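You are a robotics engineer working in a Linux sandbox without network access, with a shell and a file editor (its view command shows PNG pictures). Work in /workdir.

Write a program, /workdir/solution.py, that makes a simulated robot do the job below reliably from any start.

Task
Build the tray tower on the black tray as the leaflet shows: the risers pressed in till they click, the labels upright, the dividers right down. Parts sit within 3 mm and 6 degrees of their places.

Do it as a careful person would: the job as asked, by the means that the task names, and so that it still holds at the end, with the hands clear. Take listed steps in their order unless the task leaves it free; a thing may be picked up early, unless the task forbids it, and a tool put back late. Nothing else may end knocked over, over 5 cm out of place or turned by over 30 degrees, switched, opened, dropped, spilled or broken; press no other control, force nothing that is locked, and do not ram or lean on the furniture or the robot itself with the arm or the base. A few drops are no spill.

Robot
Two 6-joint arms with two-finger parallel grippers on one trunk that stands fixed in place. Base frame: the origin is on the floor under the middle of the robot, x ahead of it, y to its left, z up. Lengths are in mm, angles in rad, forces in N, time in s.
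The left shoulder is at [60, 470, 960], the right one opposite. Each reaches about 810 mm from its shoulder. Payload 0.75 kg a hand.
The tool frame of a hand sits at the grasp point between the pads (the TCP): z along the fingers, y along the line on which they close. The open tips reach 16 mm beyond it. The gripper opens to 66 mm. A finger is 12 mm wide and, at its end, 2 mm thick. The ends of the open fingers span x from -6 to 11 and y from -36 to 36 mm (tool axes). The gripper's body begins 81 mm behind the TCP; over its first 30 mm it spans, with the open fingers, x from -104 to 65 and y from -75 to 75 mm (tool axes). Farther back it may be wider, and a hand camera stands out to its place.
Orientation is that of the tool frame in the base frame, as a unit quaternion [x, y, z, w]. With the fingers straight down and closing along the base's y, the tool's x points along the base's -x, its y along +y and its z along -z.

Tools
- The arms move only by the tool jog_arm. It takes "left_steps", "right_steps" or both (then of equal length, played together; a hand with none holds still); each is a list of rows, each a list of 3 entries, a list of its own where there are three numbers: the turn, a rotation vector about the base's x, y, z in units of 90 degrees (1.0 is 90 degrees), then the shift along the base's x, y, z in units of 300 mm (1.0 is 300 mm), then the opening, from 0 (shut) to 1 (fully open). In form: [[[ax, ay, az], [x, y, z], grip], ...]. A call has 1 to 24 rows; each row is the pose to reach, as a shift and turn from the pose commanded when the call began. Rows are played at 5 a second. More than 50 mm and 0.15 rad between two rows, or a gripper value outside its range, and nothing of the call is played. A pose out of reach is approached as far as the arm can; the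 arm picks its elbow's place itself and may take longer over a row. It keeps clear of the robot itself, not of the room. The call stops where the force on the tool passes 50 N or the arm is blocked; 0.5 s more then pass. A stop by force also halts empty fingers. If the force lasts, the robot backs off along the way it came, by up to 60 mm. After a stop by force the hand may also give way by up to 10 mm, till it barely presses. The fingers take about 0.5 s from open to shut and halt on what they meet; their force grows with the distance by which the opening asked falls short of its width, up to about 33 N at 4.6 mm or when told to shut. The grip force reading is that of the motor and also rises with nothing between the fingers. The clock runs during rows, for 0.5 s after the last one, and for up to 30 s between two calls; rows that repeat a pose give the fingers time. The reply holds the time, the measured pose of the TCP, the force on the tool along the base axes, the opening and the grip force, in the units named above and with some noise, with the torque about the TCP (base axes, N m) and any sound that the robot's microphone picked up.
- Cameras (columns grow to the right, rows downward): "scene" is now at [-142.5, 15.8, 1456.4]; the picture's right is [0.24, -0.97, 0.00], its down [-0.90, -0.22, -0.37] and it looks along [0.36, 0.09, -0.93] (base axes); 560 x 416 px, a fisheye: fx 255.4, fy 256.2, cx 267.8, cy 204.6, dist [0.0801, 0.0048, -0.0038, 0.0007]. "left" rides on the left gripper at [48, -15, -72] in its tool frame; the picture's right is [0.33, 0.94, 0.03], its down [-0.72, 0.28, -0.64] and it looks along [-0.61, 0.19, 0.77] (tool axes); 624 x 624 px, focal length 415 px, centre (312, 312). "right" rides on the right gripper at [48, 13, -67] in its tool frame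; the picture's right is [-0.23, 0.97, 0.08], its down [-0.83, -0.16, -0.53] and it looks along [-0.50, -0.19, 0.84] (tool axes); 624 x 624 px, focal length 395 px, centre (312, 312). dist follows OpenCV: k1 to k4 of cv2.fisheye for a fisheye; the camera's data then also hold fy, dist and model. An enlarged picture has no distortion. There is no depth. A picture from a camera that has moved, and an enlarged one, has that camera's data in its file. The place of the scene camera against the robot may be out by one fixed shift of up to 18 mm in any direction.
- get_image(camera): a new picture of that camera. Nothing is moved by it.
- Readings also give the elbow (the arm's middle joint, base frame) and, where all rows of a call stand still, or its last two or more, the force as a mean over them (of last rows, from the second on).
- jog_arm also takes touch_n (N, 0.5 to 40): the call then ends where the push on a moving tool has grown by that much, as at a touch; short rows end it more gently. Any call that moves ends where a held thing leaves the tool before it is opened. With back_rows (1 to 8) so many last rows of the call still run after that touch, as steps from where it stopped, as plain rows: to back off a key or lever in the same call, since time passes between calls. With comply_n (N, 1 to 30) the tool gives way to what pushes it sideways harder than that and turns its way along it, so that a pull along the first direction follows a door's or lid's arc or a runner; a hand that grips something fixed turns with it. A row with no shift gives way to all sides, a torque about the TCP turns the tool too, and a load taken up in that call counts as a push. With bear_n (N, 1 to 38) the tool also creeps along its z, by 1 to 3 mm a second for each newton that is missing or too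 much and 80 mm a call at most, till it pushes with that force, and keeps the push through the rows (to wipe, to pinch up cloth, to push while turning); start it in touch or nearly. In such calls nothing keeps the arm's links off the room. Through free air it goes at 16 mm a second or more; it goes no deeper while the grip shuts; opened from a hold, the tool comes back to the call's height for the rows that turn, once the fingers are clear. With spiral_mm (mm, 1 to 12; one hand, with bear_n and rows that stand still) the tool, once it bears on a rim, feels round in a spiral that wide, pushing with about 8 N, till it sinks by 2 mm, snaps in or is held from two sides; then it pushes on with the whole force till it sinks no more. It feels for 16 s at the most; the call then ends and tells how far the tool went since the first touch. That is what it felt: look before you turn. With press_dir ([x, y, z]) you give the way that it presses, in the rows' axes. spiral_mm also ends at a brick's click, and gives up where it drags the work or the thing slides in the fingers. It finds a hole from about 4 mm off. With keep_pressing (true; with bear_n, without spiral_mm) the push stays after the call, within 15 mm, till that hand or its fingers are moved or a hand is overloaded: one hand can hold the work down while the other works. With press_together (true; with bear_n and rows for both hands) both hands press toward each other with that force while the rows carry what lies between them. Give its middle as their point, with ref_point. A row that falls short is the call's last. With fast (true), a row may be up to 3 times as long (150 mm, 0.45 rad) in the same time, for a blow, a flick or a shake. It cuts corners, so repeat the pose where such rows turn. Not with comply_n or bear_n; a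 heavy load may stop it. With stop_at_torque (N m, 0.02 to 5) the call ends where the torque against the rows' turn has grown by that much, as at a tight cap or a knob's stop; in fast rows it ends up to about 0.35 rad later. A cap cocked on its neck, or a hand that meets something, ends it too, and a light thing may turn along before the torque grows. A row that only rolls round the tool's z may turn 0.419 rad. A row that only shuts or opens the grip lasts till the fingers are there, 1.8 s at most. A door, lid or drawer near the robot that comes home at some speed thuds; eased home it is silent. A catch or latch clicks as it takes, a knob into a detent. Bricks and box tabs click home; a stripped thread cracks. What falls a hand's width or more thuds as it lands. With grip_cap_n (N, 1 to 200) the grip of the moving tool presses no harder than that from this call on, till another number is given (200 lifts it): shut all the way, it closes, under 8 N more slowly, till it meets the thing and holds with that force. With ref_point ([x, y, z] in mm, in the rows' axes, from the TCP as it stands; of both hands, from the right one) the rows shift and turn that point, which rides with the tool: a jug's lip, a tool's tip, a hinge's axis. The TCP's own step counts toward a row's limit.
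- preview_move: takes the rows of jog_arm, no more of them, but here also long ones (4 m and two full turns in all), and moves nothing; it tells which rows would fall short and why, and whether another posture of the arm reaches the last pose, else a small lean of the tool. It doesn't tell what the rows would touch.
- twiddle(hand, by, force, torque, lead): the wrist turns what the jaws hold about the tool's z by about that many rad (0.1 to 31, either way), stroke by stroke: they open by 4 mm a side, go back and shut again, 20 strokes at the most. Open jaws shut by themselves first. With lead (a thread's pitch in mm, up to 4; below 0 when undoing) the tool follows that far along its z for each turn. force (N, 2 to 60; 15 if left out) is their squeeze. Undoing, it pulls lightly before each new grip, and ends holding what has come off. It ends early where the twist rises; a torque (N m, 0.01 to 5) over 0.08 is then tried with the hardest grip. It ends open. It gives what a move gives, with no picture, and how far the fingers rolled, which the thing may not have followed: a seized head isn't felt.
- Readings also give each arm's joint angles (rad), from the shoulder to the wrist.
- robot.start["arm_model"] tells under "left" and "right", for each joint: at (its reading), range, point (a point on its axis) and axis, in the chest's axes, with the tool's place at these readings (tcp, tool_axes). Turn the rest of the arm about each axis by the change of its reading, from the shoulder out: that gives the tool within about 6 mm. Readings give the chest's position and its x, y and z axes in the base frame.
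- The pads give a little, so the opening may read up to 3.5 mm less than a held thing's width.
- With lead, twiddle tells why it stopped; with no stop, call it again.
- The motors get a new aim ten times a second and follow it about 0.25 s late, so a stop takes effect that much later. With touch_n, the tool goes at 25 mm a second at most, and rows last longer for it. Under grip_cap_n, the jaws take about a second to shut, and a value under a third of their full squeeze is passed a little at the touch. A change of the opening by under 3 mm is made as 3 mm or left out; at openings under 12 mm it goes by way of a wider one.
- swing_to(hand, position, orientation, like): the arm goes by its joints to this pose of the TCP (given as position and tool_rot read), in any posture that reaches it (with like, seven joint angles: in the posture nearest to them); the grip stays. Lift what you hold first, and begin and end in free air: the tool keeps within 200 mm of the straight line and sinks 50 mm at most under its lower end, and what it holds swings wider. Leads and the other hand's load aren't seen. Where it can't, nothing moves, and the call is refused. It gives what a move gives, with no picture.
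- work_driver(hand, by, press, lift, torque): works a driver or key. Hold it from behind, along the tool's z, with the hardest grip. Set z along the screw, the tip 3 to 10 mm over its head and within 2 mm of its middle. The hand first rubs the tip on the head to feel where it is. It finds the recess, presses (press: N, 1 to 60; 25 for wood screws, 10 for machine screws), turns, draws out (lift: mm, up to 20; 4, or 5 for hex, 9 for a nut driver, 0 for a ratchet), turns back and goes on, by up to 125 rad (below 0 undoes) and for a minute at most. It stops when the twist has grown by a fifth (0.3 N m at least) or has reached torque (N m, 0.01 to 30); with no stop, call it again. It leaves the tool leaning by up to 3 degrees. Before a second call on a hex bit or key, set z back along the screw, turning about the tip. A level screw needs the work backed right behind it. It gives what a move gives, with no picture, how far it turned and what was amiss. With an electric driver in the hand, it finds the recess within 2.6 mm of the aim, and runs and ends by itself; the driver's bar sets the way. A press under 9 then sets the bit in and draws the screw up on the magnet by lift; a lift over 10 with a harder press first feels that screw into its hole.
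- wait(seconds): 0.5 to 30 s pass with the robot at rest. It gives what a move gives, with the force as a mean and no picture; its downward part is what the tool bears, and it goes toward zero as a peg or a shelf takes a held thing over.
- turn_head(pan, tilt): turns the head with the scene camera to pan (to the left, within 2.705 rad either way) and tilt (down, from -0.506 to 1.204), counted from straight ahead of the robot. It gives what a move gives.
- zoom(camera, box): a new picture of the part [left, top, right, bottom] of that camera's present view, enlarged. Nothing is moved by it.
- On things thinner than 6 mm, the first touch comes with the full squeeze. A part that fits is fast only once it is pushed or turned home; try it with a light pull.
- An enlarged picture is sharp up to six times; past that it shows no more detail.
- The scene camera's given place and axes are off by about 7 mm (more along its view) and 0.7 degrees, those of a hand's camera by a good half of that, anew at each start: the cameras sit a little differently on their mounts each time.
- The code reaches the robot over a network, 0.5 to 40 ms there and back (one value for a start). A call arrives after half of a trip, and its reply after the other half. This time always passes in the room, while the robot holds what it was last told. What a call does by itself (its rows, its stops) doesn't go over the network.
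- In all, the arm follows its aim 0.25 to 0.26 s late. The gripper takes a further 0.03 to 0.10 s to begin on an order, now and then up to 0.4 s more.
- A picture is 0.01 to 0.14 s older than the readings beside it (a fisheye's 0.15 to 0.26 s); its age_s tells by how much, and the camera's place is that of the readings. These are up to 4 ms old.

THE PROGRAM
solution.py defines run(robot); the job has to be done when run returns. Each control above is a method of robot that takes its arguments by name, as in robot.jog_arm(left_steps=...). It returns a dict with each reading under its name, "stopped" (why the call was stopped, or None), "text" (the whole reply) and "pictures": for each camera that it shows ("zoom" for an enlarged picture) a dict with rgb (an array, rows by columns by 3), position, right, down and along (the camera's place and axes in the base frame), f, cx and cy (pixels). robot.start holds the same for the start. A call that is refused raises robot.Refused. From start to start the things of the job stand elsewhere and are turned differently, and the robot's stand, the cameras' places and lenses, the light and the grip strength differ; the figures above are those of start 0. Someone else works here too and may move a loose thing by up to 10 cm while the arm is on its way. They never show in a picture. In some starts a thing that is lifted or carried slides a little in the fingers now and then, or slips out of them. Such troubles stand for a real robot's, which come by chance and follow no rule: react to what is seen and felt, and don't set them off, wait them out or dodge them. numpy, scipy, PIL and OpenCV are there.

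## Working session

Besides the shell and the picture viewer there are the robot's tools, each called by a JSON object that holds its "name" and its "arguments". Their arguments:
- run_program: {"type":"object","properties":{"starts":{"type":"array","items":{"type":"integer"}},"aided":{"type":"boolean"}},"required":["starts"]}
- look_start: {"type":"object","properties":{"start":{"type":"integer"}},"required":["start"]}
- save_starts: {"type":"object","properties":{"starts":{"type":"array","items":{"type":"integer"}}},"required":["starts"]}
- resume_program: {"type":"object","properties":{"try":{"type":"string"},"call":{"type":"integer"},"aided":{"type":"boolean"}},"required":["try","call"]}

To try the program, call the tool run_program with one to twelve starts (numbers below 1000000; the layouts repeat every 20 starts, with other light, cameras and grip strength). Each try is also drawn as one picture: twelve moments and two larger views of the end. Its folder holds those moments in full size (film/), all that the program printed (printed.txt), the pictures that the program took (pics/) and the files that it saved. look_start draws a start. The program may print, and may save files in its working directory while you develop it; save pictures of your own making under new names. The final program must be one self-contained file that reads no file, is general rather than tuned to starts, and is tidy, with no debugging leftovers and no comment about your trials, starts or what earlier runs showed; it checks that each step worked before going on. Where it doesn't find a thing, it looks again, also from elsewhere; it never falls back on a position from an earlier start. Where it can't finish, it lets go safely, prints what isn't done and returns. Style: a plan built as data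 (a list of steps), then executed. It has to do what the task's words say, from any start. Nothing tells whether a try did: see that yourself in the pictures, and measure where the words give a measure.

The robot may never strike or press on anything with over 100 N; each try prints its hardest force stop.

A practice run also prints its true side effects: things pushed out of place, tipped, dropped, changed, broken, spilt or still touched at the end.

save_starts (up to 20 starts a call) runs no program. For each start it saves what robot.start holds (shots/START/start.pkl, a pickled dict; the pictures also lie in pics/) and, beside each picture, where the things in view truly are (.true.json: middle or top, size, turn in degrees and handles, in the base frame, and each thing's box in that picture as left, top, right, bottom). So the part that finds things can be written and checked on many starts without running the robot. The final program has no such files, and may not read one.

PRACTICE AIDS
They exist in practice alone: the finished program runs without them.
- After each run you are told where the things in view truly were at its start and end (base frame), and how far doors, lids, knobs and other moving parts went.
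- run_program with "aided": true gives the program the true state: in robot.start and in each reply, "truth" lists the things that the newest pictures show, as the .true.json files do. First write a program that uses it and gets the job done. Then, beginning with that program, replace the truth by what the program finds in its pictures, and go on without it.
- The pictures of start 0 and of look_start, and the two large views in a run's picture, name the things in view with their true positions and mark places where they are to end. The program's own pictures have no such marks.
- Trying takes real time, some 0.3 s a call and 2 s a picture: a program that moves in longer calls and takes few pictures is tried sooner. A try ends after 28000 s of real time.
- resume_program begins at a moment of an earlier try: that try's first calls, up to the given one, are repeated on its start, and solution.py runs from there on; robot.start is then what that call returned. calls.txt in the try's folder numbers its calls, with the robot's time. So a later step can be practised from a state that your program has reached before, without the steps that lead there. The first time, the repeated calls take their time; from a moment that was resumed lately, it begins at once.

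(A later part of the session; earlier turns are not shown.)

```bash
cd /workdir && cat src/g_kit.py src/h_bench.py
```

```text
# ---------------------------------------------------------------------------
# The kinds of parts, and the ways to hold them
# ---------------------------------------------------------------------------

class Grasp:
    """Fingers on a point of a part, closing along y of the given axes and tilted from their z about it."""
    LEEWAY = 0.0

    def __init__(self, point, tilt, flip, width, cost=0.0, seats=True, axes=pose(), pad=PINCH):
        self.point, self.pad, self.width, self.seats = np.array(point, float), pad, width, seats
        self.rotation = (axes @ turn(Y, np.pi - tilt * DEG) @ turn(Z, np.pi * flip))[:3, :3]
        self.cost = cost + (tilt / 80) ** 2
        self.opening = width + 13

    def frame(self, scale):
        return pose(self.rotation, self.point * scale - self.rotation @ self.pad)


class PresentGrasp(Grasp):
    """The grasp that an arm truly has on its part, for which some mm less room have to do."""
    LEEWAY = 2.5

    def __init__(self, arm):
        grip = inv(arm.held.local)
        super().__init__(carry(grip, PINCH) / arm.held.scale, 0, 0, arm.grasp.width, seats=arm.grasp.seats)
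        self.rotation = grip[:3, :3]


def tray_grasps(offsets, width):
    return [Grasp((x, side * (HALF_WIDTH - width / 2), 13), tilt, flip, width, (tilt / 45) ** 2)
            for x, side, tilt, flip in product(offsets, (-1, 1), range(-50, 51, 10), (0, 1))]


def plate_grasps(offsets):
    return [Grasp((x, 0, PLATE_HEIGHT - 5), tilt, flip, 2 * PLATE_HALF, abs(x) / 60)
            for x, tilt, flip in product(offsets, range(-60, 61, 10), (0, 1))]


def edge_grasps(offset):
    """Across the two long edges of a plate that lies flat, with the very tips of the fingers."""
    return [Grasp((x, -abs(tilt) / 12, PLATE_HEIGHT / 2), tilt, flip, PLATE_HEIGHT, 1 + abs(tilt) / 30,
                  seats=False, axes=turn(X, np.pi / 2), pad=(2.9, 0, 13.0))
            for x, tilt, flip in product((-offset, offset), range(-30, 31, 15), (0, 1))]


def riser_grasps():
    """High or low on the body; the widest tilts are for a riser that lies."""
    return [Grasp((0, 0, z), tilt, flip, 2 * RISER_RADIUS, cost) for z, cost, widest in ((57, 0, 98), (28, 0.4, 126))
            for tilt, flip in product([*range(0, 70, 7), *range(70, widest + 1, 14)], (0, 1))]


def pin_grasps():
    """On a riser's upper pin, with the fingers' lowest corner just over the shoulder."""
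    return [Grasp((tilt / 8 - 5, 0, UPPER_SHOULDER + 2.7), tilt, flip, 2 * PIN_RADIUS, pad=corner)
            for tilt, (flip, corner) in product(range(0, 71, 7), enumerate([(8, 0, 15.8), (-2.1, 0, 15.4)]))]


class Kind:
    """A part looks the same in so many turns about z, and its foot is entry over its place when it meets its seat.

    The forces are those with which it is set on the seat's rim, pushed in, and pressed home by one of the presses.
    In its holder its foot is raised over the table, and sunk so deep in the holder.
    """

    def __init__(self, name, shape, turns, entry=0.0, forces=(), grasps=(), presses=(), raised=0.0, sunk=0.0):
        self.name, self.shape, self.entry, self.forces = name, shape, entry, forces
        self.turns = np.array([turn(Z, 2 * np.pi * k / turns) for k in range(turns)])
        self.grasps, self.presses, self.raised, self.stored = grasps, presses, raised, shape.above(sunk)
        self.dip = 3.0 if shape.high[1] == PLATE_HALF else 0.0      # by how much one corner goes ahead
        fallen = min(pose(), turn(X, np.pi / 2), key=lambda attitude: np.ptp(carry(attitude, shape.corners)[:, 2]))
        self.fallen = shift(z=-carry(fallen, shape.corners)[:, 2].min()) @ fallen


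BLACK_TRAY, BLUE_TRAY = (Kind(f"{colour} tray", memo_tray(colour), 1, RISER_LENGTH - UPPER_SHOULDER, (7, 8, 14),
                              tray_grasps([2], WALL), tray_grasps([-60, 60], WALL)) for colour in ("black", "blue"))
PEN_TRAY = Kind("pen tray", pen_tray(), 2, RISER_LENGTH - UPPER_SHOULDER, (7, 8, 14),
                tray_grasps([0], WALL + 5.15), tray_grasps([-28, 28], WALL))
GREEN_LABEL, RED_LABEL = (Kind(f"{colour} label", plate(colour, 60), 2, 14.5, (4, 5, 7),
                               plate_grasps([0, -18, 18]) + edge_grasps(14), plate_grasps([0]), 6.0, 8.0) for colour in ("green", "red"))
LONG_DIVIDER = Kind("long divider", plate("teal", 228.5, NOTCHES, (0, 14)), 2, PLATE_HEIGHT, (4, 6, 12),
                    plate_grasps([-14, 14, -40, 40]) + edge_grasps(20), plate_grasps([-80, -28, 28, 80]), 5.0, 9.0)
SHORT_DIVIDER = Kind("short divider", plate("orange", 168.5, [0], (14, PLATE_HEIGHT)), 2, PLATE_HEIGHT, (4, 6, 12),
                     plate_grasps([-16, 16, -36, 36]) + edge_grasps(20), plate_grasps([-55, -20, 20, 55]), 5.0, 9.0)
RISER = Kind("riser", riser(), 24, LOWER_SHOULDER, (6, 28, 34), riser_grasps(), pin_grasps(), RACK_FLOOR, 17.0)
RACK = Kind("rack", block(160, 66, RACK_HEIGHT), 2)

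TRAYS = [BLUE_TRAY, BLACK_TRAY, PEN_TRAY]
KIT = [*TRAYS, LONG_DIVIDER, *[SHORT_DIVIDER] * 3, GREEN_LABEL, RED_LABEL, RACK, *[RISER] * 8]


class Seat(namedtuple("Seat", "base local")):
    """A part's place on a tray or the table."""

    def frame(self):
        return self.base.frame() @ pose(self.local[:3, :3], self.local[:3, 3] * self.base.scale)

    def with_base(self, part):
        return [part] + [self.base] * isinstance(self.base, Thing)

    def nearest(self, part):
        """The place, in that one of the part's look-alike turns which is nearest to its present one."""
        return max(self.frame() @ part.kind.turns, key=lambda frame: frame[:3, 0] @ part.frame()[:3, 0])

    def misfit(self, part, points):
        return carry(part.sized(), points) - carry(part.sized(self.nearest(part)), points)

    def rise(self, part):
        return self.misfit(part, part.shape.corners)[:, 2].max()

    def has_entered(self, part):
        return self.rise(part) < part.kind.entry - 4 + part.kind.dip / 2 and norm(self.misfit(part, (0, 0, 0))[:2]) < 3.5

    def is_home(self, part, presses):
        """Whether a part is right down; the more presses it has had, the more a small rise is put down to the eye."""
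        if part.kind is RISER:
            return part.clicked or presses > 2 and self.rise(part) < 0.8
        return self.rise(part) < 1 + 0.4 * presses

    def keep(self, part):
        part.attach(self.base, all_round(0.3, 0.3 / part.shape.radius / DEG))
        part.fitted = True


# ---------------------------------------------------------------------------
# Finding the things on the table with the scene camera
# ---------------------------------------------------------------------------

Rest = namedtuple("Rest", "shape height attitudes sigma mark", defaults=[doubt(), None])
Guess = namedtuple("Guess", "shape support frame sigma score", defaults=[doubt(), 1.0])


def on_level(shot, pixels, z):
    """Where the rays of these pixels pass a height."""
    view, camera = shot
    eye = camera.frame()
    rays = view.rays(pixels) @ eye[:3, :3].T
    return eye[:3, 3] + rays * (z - eye[2, 3]) / np.minimum(rays[:, 2:], -0.01)


def pixels_of(shot, points):
    return shot[0].project(carry(inv(shot[1].frame()), points))


def owners(shot, bodies, pixels):
    """For each pixel the index of the body that it shows, -1 for none."""
    frames = [inv(shot[1].frame()) @ body.sized() for body in bodies]
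    return first_hits(shot[0], [body.shape for body in bodies], frames, pixels)[1]


def around(point, reach):
    return point + reach * np.array([X, -X, Y, -Y, Z / 2])


def anywhere(_):
    return True


def print_on(shot, label):
    """The brightness on a grid over that face of a label which the shot shows."""
    side = -np.sign(carry(inv(label.frame()), shot[1].frame()[:3, 3])[1])
    grid = np.array(list(product(range(-24, 25), [-PLATE_HALF], range(9, 20)))) * (side, side, 1)
    return View.sample(shot[0].logs, pixels_of(shot, carry(label.sized(), grid))).sum(1)


class Bench:
    AREA = np.array([[180.0, -720.0], [900.0, 720.0]])      # the part of the table that the arms can reach

    def __init__(self, robot, world):
        self.world, self.head = world, Head(robot, world)
        self.table = Node(world, None, shift(z=750), doubt(z=12), Shape("").box(0, 1200, -999, 999, -99, 0).finish())
        self.trunk = Node(world, None, pose(), shape=trunk())
        self.leaflet, self.clutter = Node(world, None, pose()), Node(world, None, pose())
        self.things = [Thing(world, kind) for kind in KIT]
        self.tower, = self.all(BLACK_TRAY)
        self.labels = self.colour = None
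        self.tiles, self.shots, self.prints = [], [], {}

    def all(self, kind):
        return [thing for thing in self.things if thing.kind is kind]

    def obstacles(self):
        return [node for node in (self.table, self.trunk, self.leaflet, self.clutter) if node.shape] + self.world.bodies()

    def top_tray(self):
        return max([self.tower] + [thing for thing in self.things if thing.kind in TRAYS and thing.fitted],
                   key=lambda tray: tray.middle()[2])

    def level(self):
        return self.table.frame()[2, 3]

    def under(self, point):
        """Where a part would land that fell from a point."""
        top = self.top_tray().middle()
        return np.r_[point[:2], top[2] if norm((point - top)[:2]) < 140 else self.level()]

    def look_through(self, tiles):
        """Takes these shots for the searches to come, and notes the bare table's colour in them."""
        self.tiles, self.shots = tiles, [tile for tile in tiles if tile[1] is not self.head.camera]
        grid, colours = list(product(range(250, 650, 10), range(-600, 700, 10), [self.level()])), []
        for tile in tiles[:2]:
            pixels = pixels_of(tile, grid)
            colours += list(View.sample(tile[0].soft, pixels)[tile[0].inside(pixels) & (owners(tile, self.world.bodies(), pixels) < 0)])
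        if len(colours) > 30:
            self.colour = np.median(sorted(colours, key=sum)[len(colours) // 2:], axis=0)

    def close_up(self, points):
        """An enlarged picture that holds the points; one of this survey serves again."""
        for shot in self.shots:
            if shot[0].inside(pixels_of(shot, points), 6).all():
                return shot
        self.shots.append(self.head.shoot(points))
        self.shots.sort(key=lambda shot: -shot[0].focal)
        return max(self.shots, key=lambda shot: shot[0].inside(pixels_of(shot, points), 6).sum())

    def guesses(self, shot, thing, rest, allowed):
        """The poses at rest in which the thing's outline best meets the picture's edges.

        Its middle, or a mark on it, is tried on each pixel of the right colour that is not accounted for.
        """
        view, eye, shape = shot[0], inv(shot[1].frame()), rest.shape
        material, anchor = rest.mark or (shape.material, shape.middle)
        pixels = np.argwhere(view.mask(material, self.colour))[:, ::-1]
        distance = 1.28 * (shot[1].frame()[2, 3] - self.level())
        stride = max(1, int(np.clip(shape.radius / 20, 1.5, 8) * view.focal / distance))
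        pixels = pixels[(pixels % stride == 0).all(1)]
        middles = np.array([carry(thing.sized(attitude), anchor) for attitude in rest.attitudes])
        places = on_level(shot, pixels, self.level() + rest.height + middles[0, 2])
        keep = ((places[:, :2] > self.AREA[0]) & (places[:, :2] < self.AREA[1])).all(1) & allowed(places)
        keep &= (rest.height < 50) | (norm((places - self.tower.middle())[:, :2], axis=1) < 150)
        if self.leaflet.shape:
            keep &= (carry(inv(self.leaflet.local), places)[:, 0] < 0) | (owners(shot, [self.leaflet], pixels) < 0)
        materials = shape.material, LOOK_ALIKES.get(shape.material), "robot"
        alike = [body for body in self.world.bodies() if body.shape.material in materials and body is not thing]
        for aside in (-2, 0, 2):
            keep[keep] = owners(shot, alike, pixels[keep] + (aside, 0)) < 0
        places, found = places[keep], []
        cells = np.round((places[:, :2] - places[:1, :2]) / (0.44 * distance)) @ (1, 100)
        for cell, (attitude, middle) in product(np.unique(cells), zip(rest.attitudes, middles)):
            origins = places[cells == cell] - middle
            frame = eye @ thing.sized(shift(*origins.mean(0)) @ attitude)
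            sight = Sight(view, [shape], lambda _: [frame], 1)
            sight.select(None, 150)
            if len(sight.rows) > 10 and view.inside(view.project(carry(frame, shape.corners))).mean() > 0.7:
                scores = sight.closeness(sight.shifted((origins - origins.mean(0)) @ eye[:3, :3].T), stride / 2 + 1)
                found += [Guess(shape, self.table, shift(*origins[i]) @ attitude, rest.sigma, scores[i] / sight.weight.sum())
                          for i in np.argsort(-scores)[:12]]
        return found

    def best_guesses(self, shots, thing, rests, allowed, apart, count):
        """The best few guesses that lie some mm apart."""
        guesses = [guess for shot, rest in product(shots, rests) for guess in self.guesses(shot, thing, rest, allowed)]
        best = []
        for guess in sorted(guesses, key=lambda guess: -guess.score):
            if len(best) < count and all(norm((guess.frame - other.frame) * (40, 40, 40, 1)) > apart for other in best):
                best.append(guess)
        return best

    def is_credible(self, thing, shot):
        """A thing does not reach into the table, and a riser that lies shows its black pin."""
        if thing.kind is RISER and lean_of(thing.frame()) > 1:
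            shades = View.sample(shot[0].logs, pixels_of(shot, carry(thing.sized(), np.outer(range(60), Z))))
            if shades[3:15].mean() > shades[24:].mean() - 0.35:
                return False
        return thing.corners()[:, 2].min() > self.level() - 12

    def merit(self, look, shot):
        """The share of a fitted thing's edges that show and are not the edges of another known thing."""
        if not look.fit.sights or not self.is_credible(look.things[0], shot):
            return 0.0
        sight, eye = look.fit.sights[0], shot[1].frame()[:3, 3]
        others = [carry(body.sized(), body.shape.contour(carry(inv(body.sized()), eye))[:, :3])
                  for body in self.things if body.parent and body not in look.things]
        fresh = KDTree(pixels_of(shot, np.concatenate(others))).query(sight.pixels)[0] > 2 if others else True
        return sight.weight @ (sight.found & fresh) / (sight.weight @ np.where(fresh | ~sight.found, 1, 0.5) + 15)

    def try_guesses(self, shot, thing, guesses, least=0.6):
        """Fits the thing from each guess and keeps the best fit, if it is a good one."""
        before, best = self.world.snapshot(), None
        root, slack = self.tower if thing.fitted else thing, 2 + thing.shape.radius / 40
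        for guess in guesses:
            thing.shape = guess.shape
            root.attach(guess.support, guess.sigma + flat(500, min(8.0, 1.6 * slack / thing.shape.radius / DEG)),
                        guess.frame @ inv(thing.frame()) @ root.frame())
            Look.spot(shot[1], thing, slack)
            Look(self.world, [shot], [thing]).follow()
            look = Look(self.world, [shot], [thing], tries=0)
            look.accept()
            merit = self.merit(look, shot)
            if merit > least:
                best, least = self.world.snapshot(), merit
            self.world.restore(before)
        self.world.restore(best or before)
        return best is not None

    def search_near(self, thing, rests, spot, reach, allowed=None, least=0.6):
        shot = self.close_up(around(spot, reach + thing.shape.radius))
        allowed = allowed or (lambda places: norm((places - spot)[:, :2], axis=1) < reach)
        apart = max(8.0, np.median(thing.shape.high - thing.shape.low) / 4)
        return self.try_guesses(shot, thing, self.best_guesses([shot], thing, rests, allowed, apart, 5), least)

    def leads(self, thing, rests, count):
        """The spots where something like the thing seems to be."""
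        return [carry(thing.sized(guess.frame), thing.shape.middle)
                for guess in self.best_guesses(self.tiles, thing, rests, anywhere, 130, count)]

    @staticmethod
    def headings(kind, span):
        return [turn(Z, yaw) for yaw in np.arange(0, span - 0.01, min(15 * DEG, 14 / kind.shape.radius))]

    def stored(self, kind):
        return Rest(kind.stored, kind.raised, self.headings(kind, 2 * np.pi / len(kind.turns)))

    def falls(self, kind):
        """The ways in which a dropped part may lie, on the table or askew on other things."""
        attitudes = [heading @ kind.fallen for heading in self.headings(kind, 2 * np.pi)]
        top = self.top_tray().frame()[2, 3] - self.level() + (100 if kind in TRAYS else 50)
        return [Rest(kind.shape, height, attitudes, doubt(z=12, roll=9, pitch=9), ("black", 9 * Z) * (kind is RISER))
                for height in np.arange(0, top, 28)]

    def stands(self, kind):
        """The ways in which it may be left standing, in its holder, on the table or on the tower."""
        stored = self.stored(kind)._replace(sigma=doubt(z=4, roll=3, pitch=3))
        return [stored._replace(shape=kind.shape, height=height)
                for height in {0, round(self.top_tray().frame()[2, 3] - self.level())}] + [stored]

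    def search_rack(self, riser):
        """Looks for a riser in the rack's holes, then beside them, where it stands loose."""
        rack, = self.all(RACK)
        if not rack.parent:
            return False
        shot = self.close_up(around(rack.middle() + 30 * Z, 115))
        taken = [other.frame()[:3, 3] for other in self.all(RISER) if other.parent] + [np.zeros(3)]
        for foot in sorted(carry(rack.sized(), RACK_HOLES), key=norm):
            if norm(taken - foot, axis=1).min() > 12 and self.try_guesses(shot, riser, [Guess(RISER.stored, self.table, shift(*foot))], 0.5):
                return True
        return self.search_near(riser, [self.stored(RISER)], rack.middle() + 30 * Z, 77,
                                lambda places: rack.shape.distance(carry(inv(rack.sized()), places) * (1, 1, 0)) < 25, 0.5)

    def is_stored(self, part):
        """Whether a part is still in its holder."""
        rack, = self.all(RACK)
        if part.kind is RISER and rack.parent:
            return norm(carry(rack.sized(), RACK_HOLES) - part.frame()[:3, 3], axis=1).min() < 12
        return not part.lifted

    def find_at(self, thing, support, frame):
        shot = self.close_up(around(carry(thing.sized(frame), thing.shape.middle), thing.shape.radius + 30))
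        return self.try_guesses(shot, thing, [Guess(thing.shape, support, frame)], 0.5)

    def find(self, thing):
        """Looks for a lost thing wherever it may stand as it was laid out."""
        if thing.kind is RISER:
            return self.search_rack(thing)
        rests = [self.stored(thing.kind)]
        return any(self.search_near(thing, rests, spot, 30) for spot in self.leads(thing, rests, 5))

    def find_anyhow(self, thing):
        """Looks in a hand's picture for a thing that stands or lies. A label's top is told by its print."""
        shot, = self.tiles
        guesses = [guess for rests in (self.stands(thing.kind), self.falls(thing.kind))
                   for guess in self.best_guesses([shot], thing, rests, anywhere, 25, 7)]
        if self.try_guesses(shot, thing, guesses) and thing in self.prints and lean_of(thing.frame()) > 1:
            seen = print_on(shot, thing)
            if np.vdot(seen - seen[::-1], self.prints[thing]) < 0:
                thing.attach(self.table, all_round(2, 4), thing.frame() @ shift(z=PLATE_HEIGHT * thing.scale) @ turn(Y, np.pi))
        return thing.parent is not None

    def find_tower(self):
        """Looks for the tower by its top tray."""
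        top = self.top_tray()
        attitudes = [turn(Z, yaw * DEG) @ pose(top.frame()[:3, :3]) for yaw in range(-40, 41, 5)]
        rest = Rest(top.shape, top.frame()[2, 3] - self.level(), attitudes)
        return self.find_at(top, self.table, top.frame()) or self.search_near(top, [rest], top.middle(), 130, least=0.5)

    def patches(self, view, material):
        _, _, stats, centres = cv2.connectedComponentsWithStats(view.mask(material, self.colour))
        return centres[1:][stats[1:, cv2.CC_STAT_AREA] > 12]

    def read_leaflet(self):
        """Finds the leaflet by its drawings of the two labels and the blue tray; the upper label comes first."""
        shot, record = self.tiles[0], 12.0
        drawn = np.array([on_leaflet(158.8, 224.3), on_leaflet(58.2, 136.1), on_leaflet(359.5, 227.0)])
        outline = (drawn - drawn.mean(0)) @ (1, 1j, 0)
        for labels in permutations((GREEN_LABEL, RED_LABEL)):
            patches = [self.patches(shot[0], kind.shape.material) for kind in (*labels, BLUE_TRAY)]
            for *pixels, size in product(*patches, np.arange(0.8, 1.3, 0.005)):
                points = on_level(shot, np.array(pixels), self.level() + size * drawn[:, 2:])
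                seen = (points - points.mean(0)) @ (1, 1j, 0)
                yaw = np.angle(np.vdot(outline, seen))
                miss = norm(seen - size * np.exp(1j * yaw) * outline)
                if miss < record and abs(yaw) < 45 * DEG:
                    record, self.labels, self.leaflet.shape = miss, labels, leaflet(size)
                    self.leaflet.local = shift(*points.mean(0)) @ turn(Z, yaw) @ shift(*-size * drawn.mean(0))

    def find_clutter(self):
        """Puts a post over each wooden foot that is not the kit's."""
        shape, found = Shape(""), [thing for thing in self.things if thing.parent]
        for tile in self.tiles[1:]:
            mask = cv2.morphologyEx(tile[0].mask("wood", self.colour), cv2.MORPH_OPEN, np.ones((3, 3)))
            count, blobs = cv2.connectedComponents(mask)
            for k in range(1, count):
                points = on_level(tile, np.argwhere(blobs == k)[:, ::-1], self.level() + 8)
                (x0, y0, _), (x1, y1, _) = points.min(0) - 4, points.max(0) + 4
                apart = all(thing.shape.distance(carry(inv(thing.sized()), points)).min() > 4 + 3 * thing.kind.raised
                            for thing in found)
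                if apart and len(points) > 30 and max(x1 - x0, y1 - y0) < 150 and 200 < x1 < 900:
                    shape.box(x0, x1, y0, y1, self.level(), self.level() + 68)
        self.clutter.shape = shape.finish() if shape.solids else None

    def missing(self):
        return [thing for thing in self.things if not thing.parent]

    def survey(self):
        """Finds all that stands on the table, from pictures of its middle, its left and its right."""
        self.look_through([self.head.shoot(list(product((300, 850), sides, [self.level()])))
                           for sides in ((-430, 430), (100, 800), (-720, -100))])
        if self.tower.parent:
            self.find_tower()
        else:
            self.read_leaflet()
        for thing in self.things:
            if thing.parent is self.table and thing is not self.tower:
                thing.lose()
                self.find_at(thing, self.table, thing.frame())
        for thing in self.missing() * 2:
            if not thing.parent and not thing.is_elusive():
                self.find(thing)
        for label in self.all(GREEN_LABEL) + self.all(RED_LABEL):
            if label.parent and label not in self.prints:
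                self.prints[label] = print_on(self.close_up(label.corners()), label)
        self.find_clutter()
```

```bash
cd /workdir && cat src/i_plan.py src/j_work.py src/k_job.py
```

```text
# ---------------------------------------------------------------------------
# Where an arm has room, and which grasps take a part to its place
# ---------------------------------------------------------------------------

HOVER = 45.0

Stance = namedtuple("Stance", "cost frame")
Hold = namedtuple("Hold", "arm grasp")
NO_STANCE = Stance(np.inf, None)


def stand_off(part):
    """How far a hand waits from a part in the other hand; a large part may hang farther from where it is expected."""
    return HOVER + part.shape.radius / 6


def hand_shapes(tool, opening):
    """The shapes of a hand, each with its frame and the mm that it must keep off things."""
    return [(PALM, tool, 3.0)] + [(shape, tool @ shift(y=side * opening / 2), 0.0) for shape, side in zip(FINGERS, (1, -1))]


class Room:
    """Shapes at frames, for asking how near an arm would come to them."""
    SIGHT = 15.0

    def __init__(self, placed):
        self.points = np.concatenate([carry(frame, shape.wires) for shape, frame in placed if shape.radius < 600])
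        self.planes = np.concatenate([shape.planes @ inv(frame) * norm(frame[:, 0]) for shape, frame in placed])
        self.counts = np.concatenate([shape.counts for shape, _ in placed])

    def gap(self, shape, frame):
        points = carry(inv(frame), self.points[abs(self.points[:, 1] - carry(frame, shape.middle)[1]) < shape.radius + 25])
        points = points[((points > shape.low - self.SIGHT) & (points < shape.high + self.SIGHT)).all(1)]
        return min(distances(carry(frame, shape.corners), self.planes, self.counts).min(),
                   shape.distance(points).min(initial=self.SIGHT))

    def hand_gap(self, tool, opening):
        return min(self.gap(shape, frame) - margin for shape, frame, margin in hand_shapes(tool, opening))

    def arm_gap(self, arm, angles, opening, held=None):
        tool = arm.tool_at(angles)
        gaps = [self.hand_gap(tool, opening)]
        if gaps[0] > 0:
            gaps += [self.gap(shape, frame) - 3 for shape, frame in zip(LIMBS, arm.chain.limbs(angles))]
            gaps += [self.gap(held.shape, held.sized(tool @ held.local))] if held else []
        return min(gaps)

    def stance(self, hold, part, frame, turns):
        """The best of a part's look-alike turns for a hand that comes straight down on it where it has that frame."""
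        arm, grasp = hold
        tools = frame @ turns @ grasp.frame(part.scale)
        postures = arm.solve(np.stack([shift(z=height) @ tools for height in (0, HOVER / 3, HOVER)], 1))
        strains, best = arm.strain(postures, grasp.LEEWAY / 40).mean(1), NO_STANCE
        for k in np.argsort(strains):
            if strains[k] >= best.cost - 0.05:
                break
            gaps = (self.arm_gap(arm, angles, grasp.opening) + grasp.LEEWAY for angles in postures[k])
            gap = next(gaps)
            if gap > 0 and strains[k] + max(0, 5 - gap) / 10 < best.cost and min(gaps) > 0:
                best = Stance(strains[k] + max(0, 5 - gap) / 10, turns[k])
        return best

    def passable(self, arm, start, end, spare):
        postures = arm.ramp(start, end, 18.0)
        return all(self.arm_gap(arm, postures[k], arm.opening, arm.held) >= spare(arm.tool_at(postures[k]))
                   for k in np.random.default_rng(0).permutation(len(postures)))

    def way(self, arm, goal):
        """Postures that lead to the goal: straight, or by way of some that are higher and drawn in."""
        def spare(tool):
            """The room to keep; near the ends of the way, hardly more than there is at them."""
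            return min(11.0, *(gap - 5 + norm(tool[:3, 3] - end[:3, 3]) / 5 for gap, end in zip(gaps, tools)))

        tools, random = [arm.hand.frame(), arm.tool_at(goal)], np.random.default_rng(0)
        gaps = [self.arm_gap(arm, angles, arm.opening, arm.held) for angles in (arm.angles, goal)]
        ways = [[]]
        for rise, back in sorted(product((0, 35, 70, 110, 160, 220), (0, 50, 110, 180)), key=sum)[1:]:
            first, last = (arm.drawn_in(tool, rise, back) for tool in tools)
            ways += [[first], [last], [arm.drawn_in(arm.tool_at((arm.angles + goal) / 2), rise, back)], [first, last]]
        for _ in range(150):
            rises, backs = random.uniform(0, 220, 3), random.uniform(-30, (100, 250, 100))
            middle = arm.drawn_in(arm.tool_at(arm.angles + random.uniform(0, 1, 6) * (goal - arm.angles)), rises[1], backs[1])
            ways.append([arm.drawn_in(tools[0], rises[0], backs[0]), middle, arm.drawn_in(tools[1], rises[2], backs[2])])
        for way in ways:
            if all(np.isfinite(arm.strain(via)) for via in way) and all(
                    self.passable(arm, *leg, ends) for leg in zip([arm.angles] + way, way + [goal])):
                return way + [goal]
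        raise Trouble(f"the {arm.name} arm finds no free way")


class Planner:
    HANDOVER = 2.0

    def __init__(self, bench, arms):
        self.bench, self.world, self.arms = bench, bench.world, arms
        self.matches = {}

    def room(self, *absent):
        """The room without the given nodes and all that hangs on them."""
        return Room([(node.shape, node.sized()) for node in self.bench.obstacles()
                     if not set(absent) & set(node.lineage())])

    def still_room(self, *absent):
        return self.room(*[arm.base for arm in self.arms], *absent)

    def worst_strain(self, steps, site):
        """How awkward the most awkward of the steps is with the black tray at a site."""
        frames, scale, worst = {BLACK_TRAY: site}, self.world.scale, 0.0
        for kind, base, local in steps:
            frames[kind] = frames[base] @ pose(local[:3, :3], local[:3, 3] * scale)
            for grasps in (kind.grasps, kind.presses):
                tools = (frames[kind] @ kind.turns)[:, None] @ np.array([grasp.frame(scale) for grasp in grasps])
                strains = [arm.strain(arm.solve(np.array([tools, shift(z=HOVER) @ tools]))).mean(0) for arm in self.arms]
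                worst = max(worst, (np.array(strains) + [grasp.cost for grasp in grasps]).min())
        return worst

    def site(self, steps):
        """Where the black tray has to go for the arms to reach the whole tower; None if it can stay."""
        tray = self.bench.tower
        room, best = self.still_room(tray), Stance(self.worst_strain(steps, tray.frame()) - 0.6, None)
        for x, y, yaw in sorted(product(range(-150, 46, 15), range(-60, 61, 20), range(-20, 21, 10)), key=norm):
            site, cost = shift(x, y) @ tray.frame() @ turn(Z, yaw * DEG), norm((x, y, yaw)) / 70
            if cost + 0.6 < best.cost and room.gap(tray.shape, tray.sized(shift(z=14) @ site)) > 12:
                best = min(best, Stance(cost + self.worst_strain(steps, site), site), key=lambda stance: stance.cost)
        return best.frame

    def pressing(self, part, seat):
        """The best hold and stance for pressing a part home, near where it stands highest."""
        room, best = self.still_room(), (np.inf, None, None)
        turns = part.kind.turns if part.kind is RISER else part.kind.turns[:1]
        costs = {grasp: grasp.cost - seat.misfit(part, grasp.point)[2] / 2 for grasp in part.kind.presses}
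        for grasp, arm in product(sorted(costs, key=costs.get), self.arms):
            if costs[grasp] < best[0]:
                stance = room.stance(Hold(arm, grasp), part, part.frame(), turns)
                if costs[grasp] + stance.cost < best[0]:
                    best = costs[grasp] + stance.cost, Hold(arm, grasp), stance
        if best[1] is None:
            raise Trouble(f"no hand can press the {part.name}")
        return best[1:]

    def match(self, part, given, taken):
        """The turn of the part's look-alike frame that gives two hands the most room on it, and that room."""
        key = (given, taken)
        if key not in self.matches:
            giver = given.frame(part.scale)
            room = Room([(shape, frame) for shape, frame, _ in hand_shapes(giver, given.opening)])
            turns = [pose(), turn(Z, np.pi)][:len(part.kind.turns)]
            spin = max(turns, key=lambda spin: norm(carry(spin @ taken.frame(part.scale) - giver, -60 * Z)))
            taker = spin @ taken.frame(part.scale)
            gap = room.hand_gap(taker, taken.opening)
            if gap > 0:
                gap = min(gap, room.hand_gap(taker @ shift(z=-20), taken.opening),
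                          room.hand_gap(shift(*20 * giver[:3, 2]) @ taker, taken.opening),
                          2 * Room([(part.shape, part.sized(pose()))]).hand_gap(taker, taken.opening))
            self.matches[key] = spin, gap
        return self.matches[key]

    def meeting(self, room, part, giver, taker):
        """The cost and the giver's pose of the best handover, low over the tower."""
        spin, gap = self.match(part, giver.grasp, taker.grasp)
        if gap < 4 - giver.grasp.LEEWAY:
            return NO_STANCE
        grips = giver.grasp.frame(part.scale), spin @ taker.grasp.frame(part.scale)
        left = giver.arm.side * unit(carry(grips[0], -200 * Z) - carry(grips[1], -200 * Z))
        ahead = unit(np.cross(grips[0][:3, 2] + grips[1][:3, 2], left))
        centred = inv(pose(np.c_[ahead, left, np.cross(ahead, left)], (grips[0] + grips[1])[:3, 3] / 2))
        tower = self.bench.tower.frame()[:3, 3]
        choices = np.array(list(product((-140, -70, 0), (-60, 0, 60), (110, 160, 220, 290), (-20, 0, 20), (0, -20))))
        frames = np.array([shift(tower[0] + x, y, tower[2] + z) @ turn(Z, yaw * DEG) @ turn(Y, pitch * DEG) @ centred
                           for x, y, z, yaw, pitch in choices])
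        postures = [np.stack([hold.arm.solve(frames @ grip @ shift(z=-back)) for back in (0, stand_off(part))], 1)
                    for hold, grip in zip((giver, taker), grips)]
        costs = (giver.arm.strain(postures[0]) + taker.arm.strain(postures[1])).mean(1) / 2
        costs += (choices[:, 2] - choices[:, 0] + abs(choices[:, 1] - tower[1])) / 600
        for k in np.argsort(costs)[:np.isfinite(costs).sum()]:
            if room.gap(part.shape, part.sized(frames[k])) > 12 and all(
                    room.arm_gap(hold.arm, angles[k, 0], hold.grasp.opening) > 10
                    for hold, angles in zip((giver, taker), postures)):
                return Stance(costs[k] + max(0, 10 - gap) / 10, frames[k] @ grips[0])
        return NO_STANCE

    def route(self, part, place):
        """The cost of taking a part to a place, and the holds, one after another, each with its stance.

        Holds are the nodes of a graph. Its edges get hopeful costs first and are checked as they turn up on
        the cheapest path.
        """
        grasps, turns = list(part.kind.grasps), part.kind.turns
        holds = [Hold(arm, grasp) for arm in self.arms for grasp in grasps]
        holds += [Hold(arm, PresentGrasp(arm)) for arm in self.arms if arm.held is part]
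        source, sink, held = len(holds), len(holds) + 1, len(holds) % 2
        room, bare = self.still_room(), self.still_room(part)
        lying = lean_of(part.frame()) > 1       # then the fingertips may touch what the part lies on
        ends = {source: (room, shift(z=3.5 * lying) @ part.frame()), sink: (bare, place)}

        def hope(hold, end):
            return hold.arm.strain(hold.arm.solve(ends[end][1] @ turns @ hold.grasp.frame(part.scale)), 0.07).min()

        def check(before, after):
            if before == source and held:
                return Stance(0.0, None)
            if before in ends or after in ends:
                space, frame = ends[max(before, after)]
                return space.stance(holds[min(before, after)], part, frame, turns)
            return self.meeting(bare, part, holds[before], holds[after])

        sides, own = np.array([(hold.arm.side, hold.grasp.cost + 0.01) for hold in holds]).T
        fixed = np.full((sink + 1, sink + 1), np.inf)
        fixed[:source, :source] = np.where(sides != sides[:, None], self.HANDOVER + own, np.inf)
        fixed[:source, sink] = [0.01 if hold.grasp.seats else np.inf for hold in holds]
        fixed[source, held * (source - 1):source] = own[held * (source - 1):]
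        costs, stances = fixed.copy(), {}
        costs[:source, :source] += 0.5
        costs[:source, sink] += [hope(hold, sink) for hold in holds]
        costs[source, :source] += [0 if held else hope(hold, source) for hold in holds]
        while True:
            totals, before = dijkstra(costs, indices=source, return_predecessors=True)
            if np.isinf(totals[sink]):
                return np.inf, []
            edges = [(before[sink], sink)]
            while edges[0][0] != source:
                edges.insert(0, (before[edges[0][0]], edges[0][0]))
            edge = next((edge for edge in [edges[-1]] + edges if edge not in stances), None)
            if edge is None:
                return totals[sink], [(holds[min(after, before) if after == sink else after], stances[before, after])
                                      for before, after in edges]
            stances[edge] = check(*edge)
            costs[edge] = fixed[edge] + stances[edge].cost


# ---------------------------------------------------------------------------
# Picking, passing, putting and pressing, with a look before and after each
# ---------------------------------------------------------------------------

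def pointing(position, heading, tilt):
    """A pose of the tool whose fingers are tilted from straight down toward a heading."""
    return shift(*position) @ turn(Z, heading) @ turn(Y, np.pi - tilt)


class Worker:
    GAZE = np.array([-0.42, 0.0, 0.9])      # from the tool toward the middle of its camera's view

    def __init__(self, robot):
        self.world = World()
        self.arms = [Arm(robot, self.world, name) for name in ("left", "right")]
        self.arms[0].other, self.arms[1].other = self.arms[::-1]
        self.bench = Bench(robot, self.world)
        self.planner = Planner(self.bench, self.arms)

    def travel(self, arm, tool):
        arm.withdraw()
        arm.follow(self.planner.room(arm.base).way(arm, arm.solve(tool)), 24.0 if arm.held else 38.0, rest=2)

    def park(self, arm):
        """Takes an arm out of the way: beside the trunk or, with a part, over its own side of the table."""
        arm.withdraw()
        angles = arm.solve(pointing((200, arm.side * 720, 1090), arm.side * 0.9, 0.3))
        if arm.held:
            room, tool = self.planner.room(arm.base), arm.hand.frame()
            choices = [arm.drawn_in(tool, *mm) * (0, 1, 1, 1, 1, 1) for mm in product((0, 50, 100, 150), (0, 60, 120))]
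            angles = next((angles for angles in choices if np.isfinite(arm.strain(angles))
                           and room.arm_gap(arm, angles, 0, arm.held) > 12), arm.angles)
        if norm(arm.angles - angles) > 0.2:
            self.travel(arm, arm.tool_at(angles))

    def call(self, arm, tool):
        """Brings one arm in, with the other out of its way."""
        self.park(arm.other)
        self.travel(arm, tool)

    def gaze(self, arm, spot, distance, heading=0.0, tilt=0.0):
        """Turns an arm's camera on a spot, from as steeply above as it reaches. Tells whether it does."""
        bearing, room = np.arctan2(*(spot - arm.chain.shoulder)[1::-1]), self.planner.still_room()
        for lean in sorted(np.arange(-0.4, 1.0, 0.1), key=abs):
            tool = (shift(*spot) @ turn(Z, bearing) @ turn(Y, -lean) @ pointing((0, 0, 0), heading, tilt)
                    @ shift(*-distance * self.GAZE))
            if arm.strain(arm.solve(tool)) < 1.5 and room.arm_gap(arm, arm.solve(tool), arm.opening) > 11:
                self.call(arm, tool)
                return True
        return False

    def calibrate(self, arm):
        """Learns the errors of an arm's readings from pictures of its fingers, a tray near it and the black tray."""
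        trays = [thing for thing in self.bench.things if thing.kind in TRAYS and thing.parent]
        near, black = min(trays, key=lambda tray: norm(tray.middle() - arm.chain.shoulder)), self.bench.tower
        for tray, distance, heading, tilt in ((near, 200, 0.0, 0.0), (near, 130, 1.3, -0.3), (near, 150, -1.3, -0.2),
                                              (black, 260, -0.5, 0.0), (black, 150, 0.7, 0.0)):
            reached = self.gaze(arm, tray.middle(), distance, heading, tilt)
            for opening in (25, FULL_OPENING) if heading == 0 else ():
                arm.grip(opening)
                arm.find_fingers()
            if reached:
                observe(self.world, [arm.shoot()], [tray], 4000)

    def see(self, arms, things):
        shots = [arm.shoot() for arm in arms] + [self.bench.head.shoot(things[0].corners())]
        for thing in things:
            thing.unsettle()
        missed = observe(self.world, shots, things)
        for thing in missed:
            if not (thing.in_hand() or thing.fitted or thing.parent in missed or thing is self.bench.tower):
                thing.lose(1)
        if missed:
            raise Trouble(f"the {missed[-1].name} is not where it was thought to be")

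    def confirm(self, arm, thing):
        """Checks a find by a closer look from another side."""
        for heading in (1.2, -1.2, 0.0):
            if self.gaze(arm, thing.middle(), 120 + thing.shape.radius / 2, heading):
                break
        with suppress(Trouble):
            self.see([arm], [thing])

    def hunt(self, kinds):
        """Looks for missing things with the hands' cameras: at the likely spots first, then all over the table."""
        bench, spots = self.bench, []
        wanted = [thing for thing in bench.missing() if thing.kind in kinds]
        for thing in wanted:
            spots += [other.middle() for other in [thing] + bench.all(RACK) * (thing.kind is RISER) if other.frame()[2, 3]]
            spots += bench.leads(thing, bench.falls(thing.kind), 3)
        for spot in map(bench.under, spots + [(x, y, 0) for y in range(540, -541, -180) for x in (340, 580)]):
            if all(thing.parent for thing in wanted):
                return
            arms = sorted(self.arms, key=lambda arm: norm(arm.chain.shoulder - spot))
            arm = next((arm for arm in arms if not arm.held and self.gaze(arm, spot, 230)), None)
            if arm:
                arm.grip(FULL_OPENING)
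                bench.look_through([arm.shoot()])
                for thing in [thing for thing in wanted if not thing.parent and bench.find_anyhow(thing)]:
                    self.confirm(arm, thing)

    def close_in(self, part, hold, tool, away):
        """Brings the open fingers round a part from where away(mm) is, and shuts them."""
        arm, grasp = hold
        arm.exit = arm.hand.frame()
        self.see([arm], [part])
        arm.glide(away(HOVER / 3))
        self.see([arm], [part])
        arm.glide(tool())
        arm.settle(tool(), [PINCH], 0.9)
        arm.grasp = grasp
        arm.grip(0)
        if not arm.feels_part():
            part.misses += 1
            raise Trouble(f"the fingers have missed the {part.name}")

    def reach_down(self, part, hold, spin):
        def tool():
            return part.frame() @ spin @ hold.grasp.frame(part.scale)

        hold.arm.withdraw()
        hold.arm.opening = hold.grasp.opening
        self.call(hold.arm, shift(z=HOVER) @ tool())
        self.close_in(part, hold, tool, lambda mm: shift(z=mm) @ tool())

    def pick(self, part, hold, spin):
        part.unsettle(5)
        self.reach_down(part, hold, spin)
        hold.arm.take(part)
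        hold.arm.exit = shift(z=HOVER) @ hold.arm.hand.frame()
        hold.arm.withdraw()
        self.see([hold.arm], [part])

    def hand_over(self, part, giver, taker, meeting):
        spin = self.planner.match(part, giver.grasp, taker.grasp)[0]

        def tool():
            return part.frame() @ spin @ taker.grasp.frame(part.scale)

        self.call(giver.arm, meeting)
        taker.arm.opening = taker.grasp.opening
        self.travel(taker.arm, tool() @ shift(z=-stand_off(part)))
        self.close_in(part, taker, tool, lambda mm: tool() @ shift(z=-mm))
        giver.arm.held, giver.arm.exit = None, giver.arm.hand.frame() @ shift(z=-stand_off(part))
        taker.arm.take(part)
        giver.arm.withdraw()
        self.see([taker.arm], [part])

    def put(self, arm, seat, spin):
        """Lowers the held part into its seat, lifting it and aiming anew while it lands on the rim.

        A plate goes in with one corner first, which is then moved up to the end of the slot.
        """
        part, kind = arm.held, arm.held.kind

        def tool(height, slant=0):
            return seat.frame() @ spin @ shift(z=height) @ turn(Y, slant * kind.dip / part.shape.high[0]) @ inv(part.local)

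        def detour(height):
            return (seat.frame() @ spin)[:3, 0] * slant * kind.dip / 2 * (1 if height < 8.5 else -1)

        def feet():
            return carry(part.sized(part.local), part.shape.corners[part.shape.corners[:, 2] == 0])

        self.call(arm, tool(HOVER))
        arm.exit, arm.clicked = arm.hand.frame(), False
        self.see([arm], seat.with_base(part))
        slant = min((-1, 1), key=lambda slant: arm.strain(arm.solve(tool(kind.entry, slant))))
        for _ in range(5):
            arm.glide(shift(*detour(HOVER)) @ tool(kind.entry + kind.dip + 5, slant))
            self.see([arm], seat.with_base(part))
            arm.settle(shift(*detour(HOVER)) @ tool(kind.entry + kind.dip + 4, slant), feet(), 0.9)
            arm.press(tool(kind.entry - 7 - 0.8 * kind.dip, slant), kind.forces[0],
                      sway=seat.frame()[:3, 1] * kind.dip / 3, detour=detour)
            part.unsettle(2)
            self.see([arm], seat.with_base(part))
            if seat.has_entered(part):
                return self.push_in(arm, part, seat, tool(0), kind.forces[1])
            arm.glide(shift(z=8) @ arm.hand.frame())
        raise Trouble(f"the {part.name} does not go into its seat")

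    def push_in(self, arm, part, seat, tool, force):
        """Pushes the gripped part down its seat, lets go of it and looks how far it has got."""
        part.attach(seat.base, all_round(1, 1))
        arm.held, arm.exit = None, shift(z=HOVER) @ tool
        arm.press(tool, force, 4.0, seat.frame()[:3, 0] * part.kind.dip / 3)
        short = arm.miss(tool)[2]
        arm.exit = shift(z=HOVER) @ arm.hand.frame()
        arm.withdraw()
        part.clicked = arm.clicked
        if part.clicked or short < 2 and part.kind is not RISER:
            part.attach(seat.base, all_round(0.7, 0.7 / part.shape.radius / DEG), seat.nearest(part))
        else:
            part.attach(seat.base, doubt(0.7, 0.7, 2, 3, 3, 0.5), shift(z=max(short, 2.5)) @ seat.nearest(part))
        self.see([arm], seat.with_base(part))

    def press_home(self, part, seat):
        hold, stance = self.planner.pressing(part, seat)
        self.reach_down(part, hold, stance.frame)
        hold.arm.clicked = False
        tool = seat.nearest(part) @ stance.frame @ hold.grasp.frame(part.scale)
        self.push_in(hold.arm, part, seat, tool, part.kind.forces[2])

    def lay_down(self, arm):
        """Sets the held part down on a free spot of the table, if there is one, and lets go."""
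        part, room = arm.held, self.planner.still_room()
        drop = self.bench.level() + 14 - part.corners()[:, 2].min()
        for back, swing in product((0, 60, 120, 180, -60), sorted(np.arange(-1, 1, 0.1), key=abs)):
            angles = arm.drawn_in(arm.hand.frame(), drop, back) + swing * np.eye(6)[0]
            if np.isfinite(arm.strain(angles)) and room.arm_gap(arm, angles, arm.grasp.opening, part) > 12:
                tool = arm.tool_at(angles)
                self.call(arm, shift(z=HOVER) @ tool)
                arm.exit = arm.hand.frame()
                arm.glide(shift(z=-14) @ tool, 8.0)
                arm.held = None
                part.attach(self.bench.table)
                return arm.withdraw()


# ---------------------------------------------------------------------------
# The plan, and working through it
# ---------------------------------------------------------------------------

Step = namedtuple("Step", "kind base local")


def tower_plan(labels):
    """The leaflet's steps: a kind of part, the tray that takes it, and its place in that tray's axes."""
    across, steps = turn(Z, np.pi / 2), []
    for tray, label, next_tray in zip((BLACK_TRAY, BLUE_TRAY), labels, (BLUE_TRAY, PEN_TRAY)):
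        steps.append(Step(label, tray, shift(-HALF_LENGTH - 2.5, 0, FLOOR) @ across))
        steps += [Step(RISER, tray, shift(x, y, RISER_SEAT)) for x, y in SOCKETS]
        steps.append(Step(next_tray, tray, shift(z=STOREY)))
    steps.append(Step(LONG_DIVIDER, PEN_TRAY, shift(z=FLOOR)))
    return steps + [Step(SHORT_DIVIDER, PEN_TRAY, shift(x, 0, FLOOR) @ across) for x in NOTCHES]


class Builder(Worker):
    def prepare(self):
        """Finds the kit, reads the leaflet and gives the steps."""
        for arm in self.arms:
            arm.glide(shift(z=70) @ arm.hand.frame(), 25.0, rest=0)
            self.park(arm)
        self.bench.survey()
        for arm in self.arms[::-1]:
            self.calibrate(arm)
        self.bench.read_leaflet()
        self.bench.find_clutter()
        self.hunt(KIT)
        steps = tower_plan(self.bench.labels)
        site = self.planner.site(steps)
        return steps if site is None else [Step(BLACK_TRAY, None, inv(self.bench.table.frame()) @ site)] + steps

    def choose(self, kind, seat):
        """Of the loose parts of a kind, the one that is on its way or else the easiest to bring."""
        loose = [part for part in self.bench.all(kind) if part.parent and not part.fitted]
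        loose = [part for part in loose if part.parent is not self.bench.table] or [
            part for part in loose if not self.bench.is_stored(part)] or loose
        if not loose:
            raise Trouble(f"no {kind.name} is to be seen")
        return loose[0] if len(loose) == 1 else min(loose, key=lambda part: self.planner.route(part, seat.frame())[0])

    def advance(self, part, seat):
        """Takes a part over the next leg of its way to a seat."""
        legs = self.planner.route(part, seat.frame())[1]
        if not legs:
            raise Trouble(f"no grasp takes the {part.name} to its place")
        (first, start), (second, stance) = legs[:2]
        if first.arm.held is not part:
            self.pick(part, first, start.frame)
        elif second is not first:
            self.hand_over(part, first, second, stance.frame)
        else:
            self.put(first.arm, seat, stance.frame)

    def recover(self, kind, seat):
        """Clears the view and finds everything anew; a missing part may also have fallen into its seat."""
        for arm in sorted(self.arms, key=lambda arm: bool(arm.held)):
            self.park(arm)
        self.bench.survey()
        for part in self.bench.all(kind):
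            if part.lifted and not part.parent:
                self.bench.find_at(part, seat.base, shift(z=3) @ seat.frame())
        self.hunt([kind])

    def do(self, step):
        """Works at a step till its part is seen to sit in its place, and a riser is heard to click."""
        seat = Seat(self.bench.all(step.base)[0] if step.base else self.bench.table, step.local)
        presses = 0
        for troubles in range(7):
            try:
                if troubles:
                    self.recover(step.kind, seat)
                while True:
                    part = self.choose(step.kind, seat)
                    if part.parent is not seat.base or not seat.has_entered(part):
                        self.advance(part, seat)
                    elif seat.is_home(part, presses):
                        seat.keep(part)
                        return True
                    elif presses < 5:
                        presses += 1
                        self.press_home(part, seat)
                    else:
                        return False
            except Trouble as trouble:
                print(trouble)
        return False

    def finish(self):
        for arm in sorted(self.arms, key=lambda arm: bool(arm.held)):
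            with suppress(Trouble):
                arm.withdraw()
                if arm.held:
                    self.lay_down(arm)
                self.park(arm)


def run(robot):
    builder = Builder(robot)
    steps = builder.prepare()
    while steps and builder.do(steps[0]):
        steps.pop(0)
    builder.finish()
    print(f"Not fitted: {', '.join(step.kind.name for step in steps)}." if steps else "The tower is built.")
```

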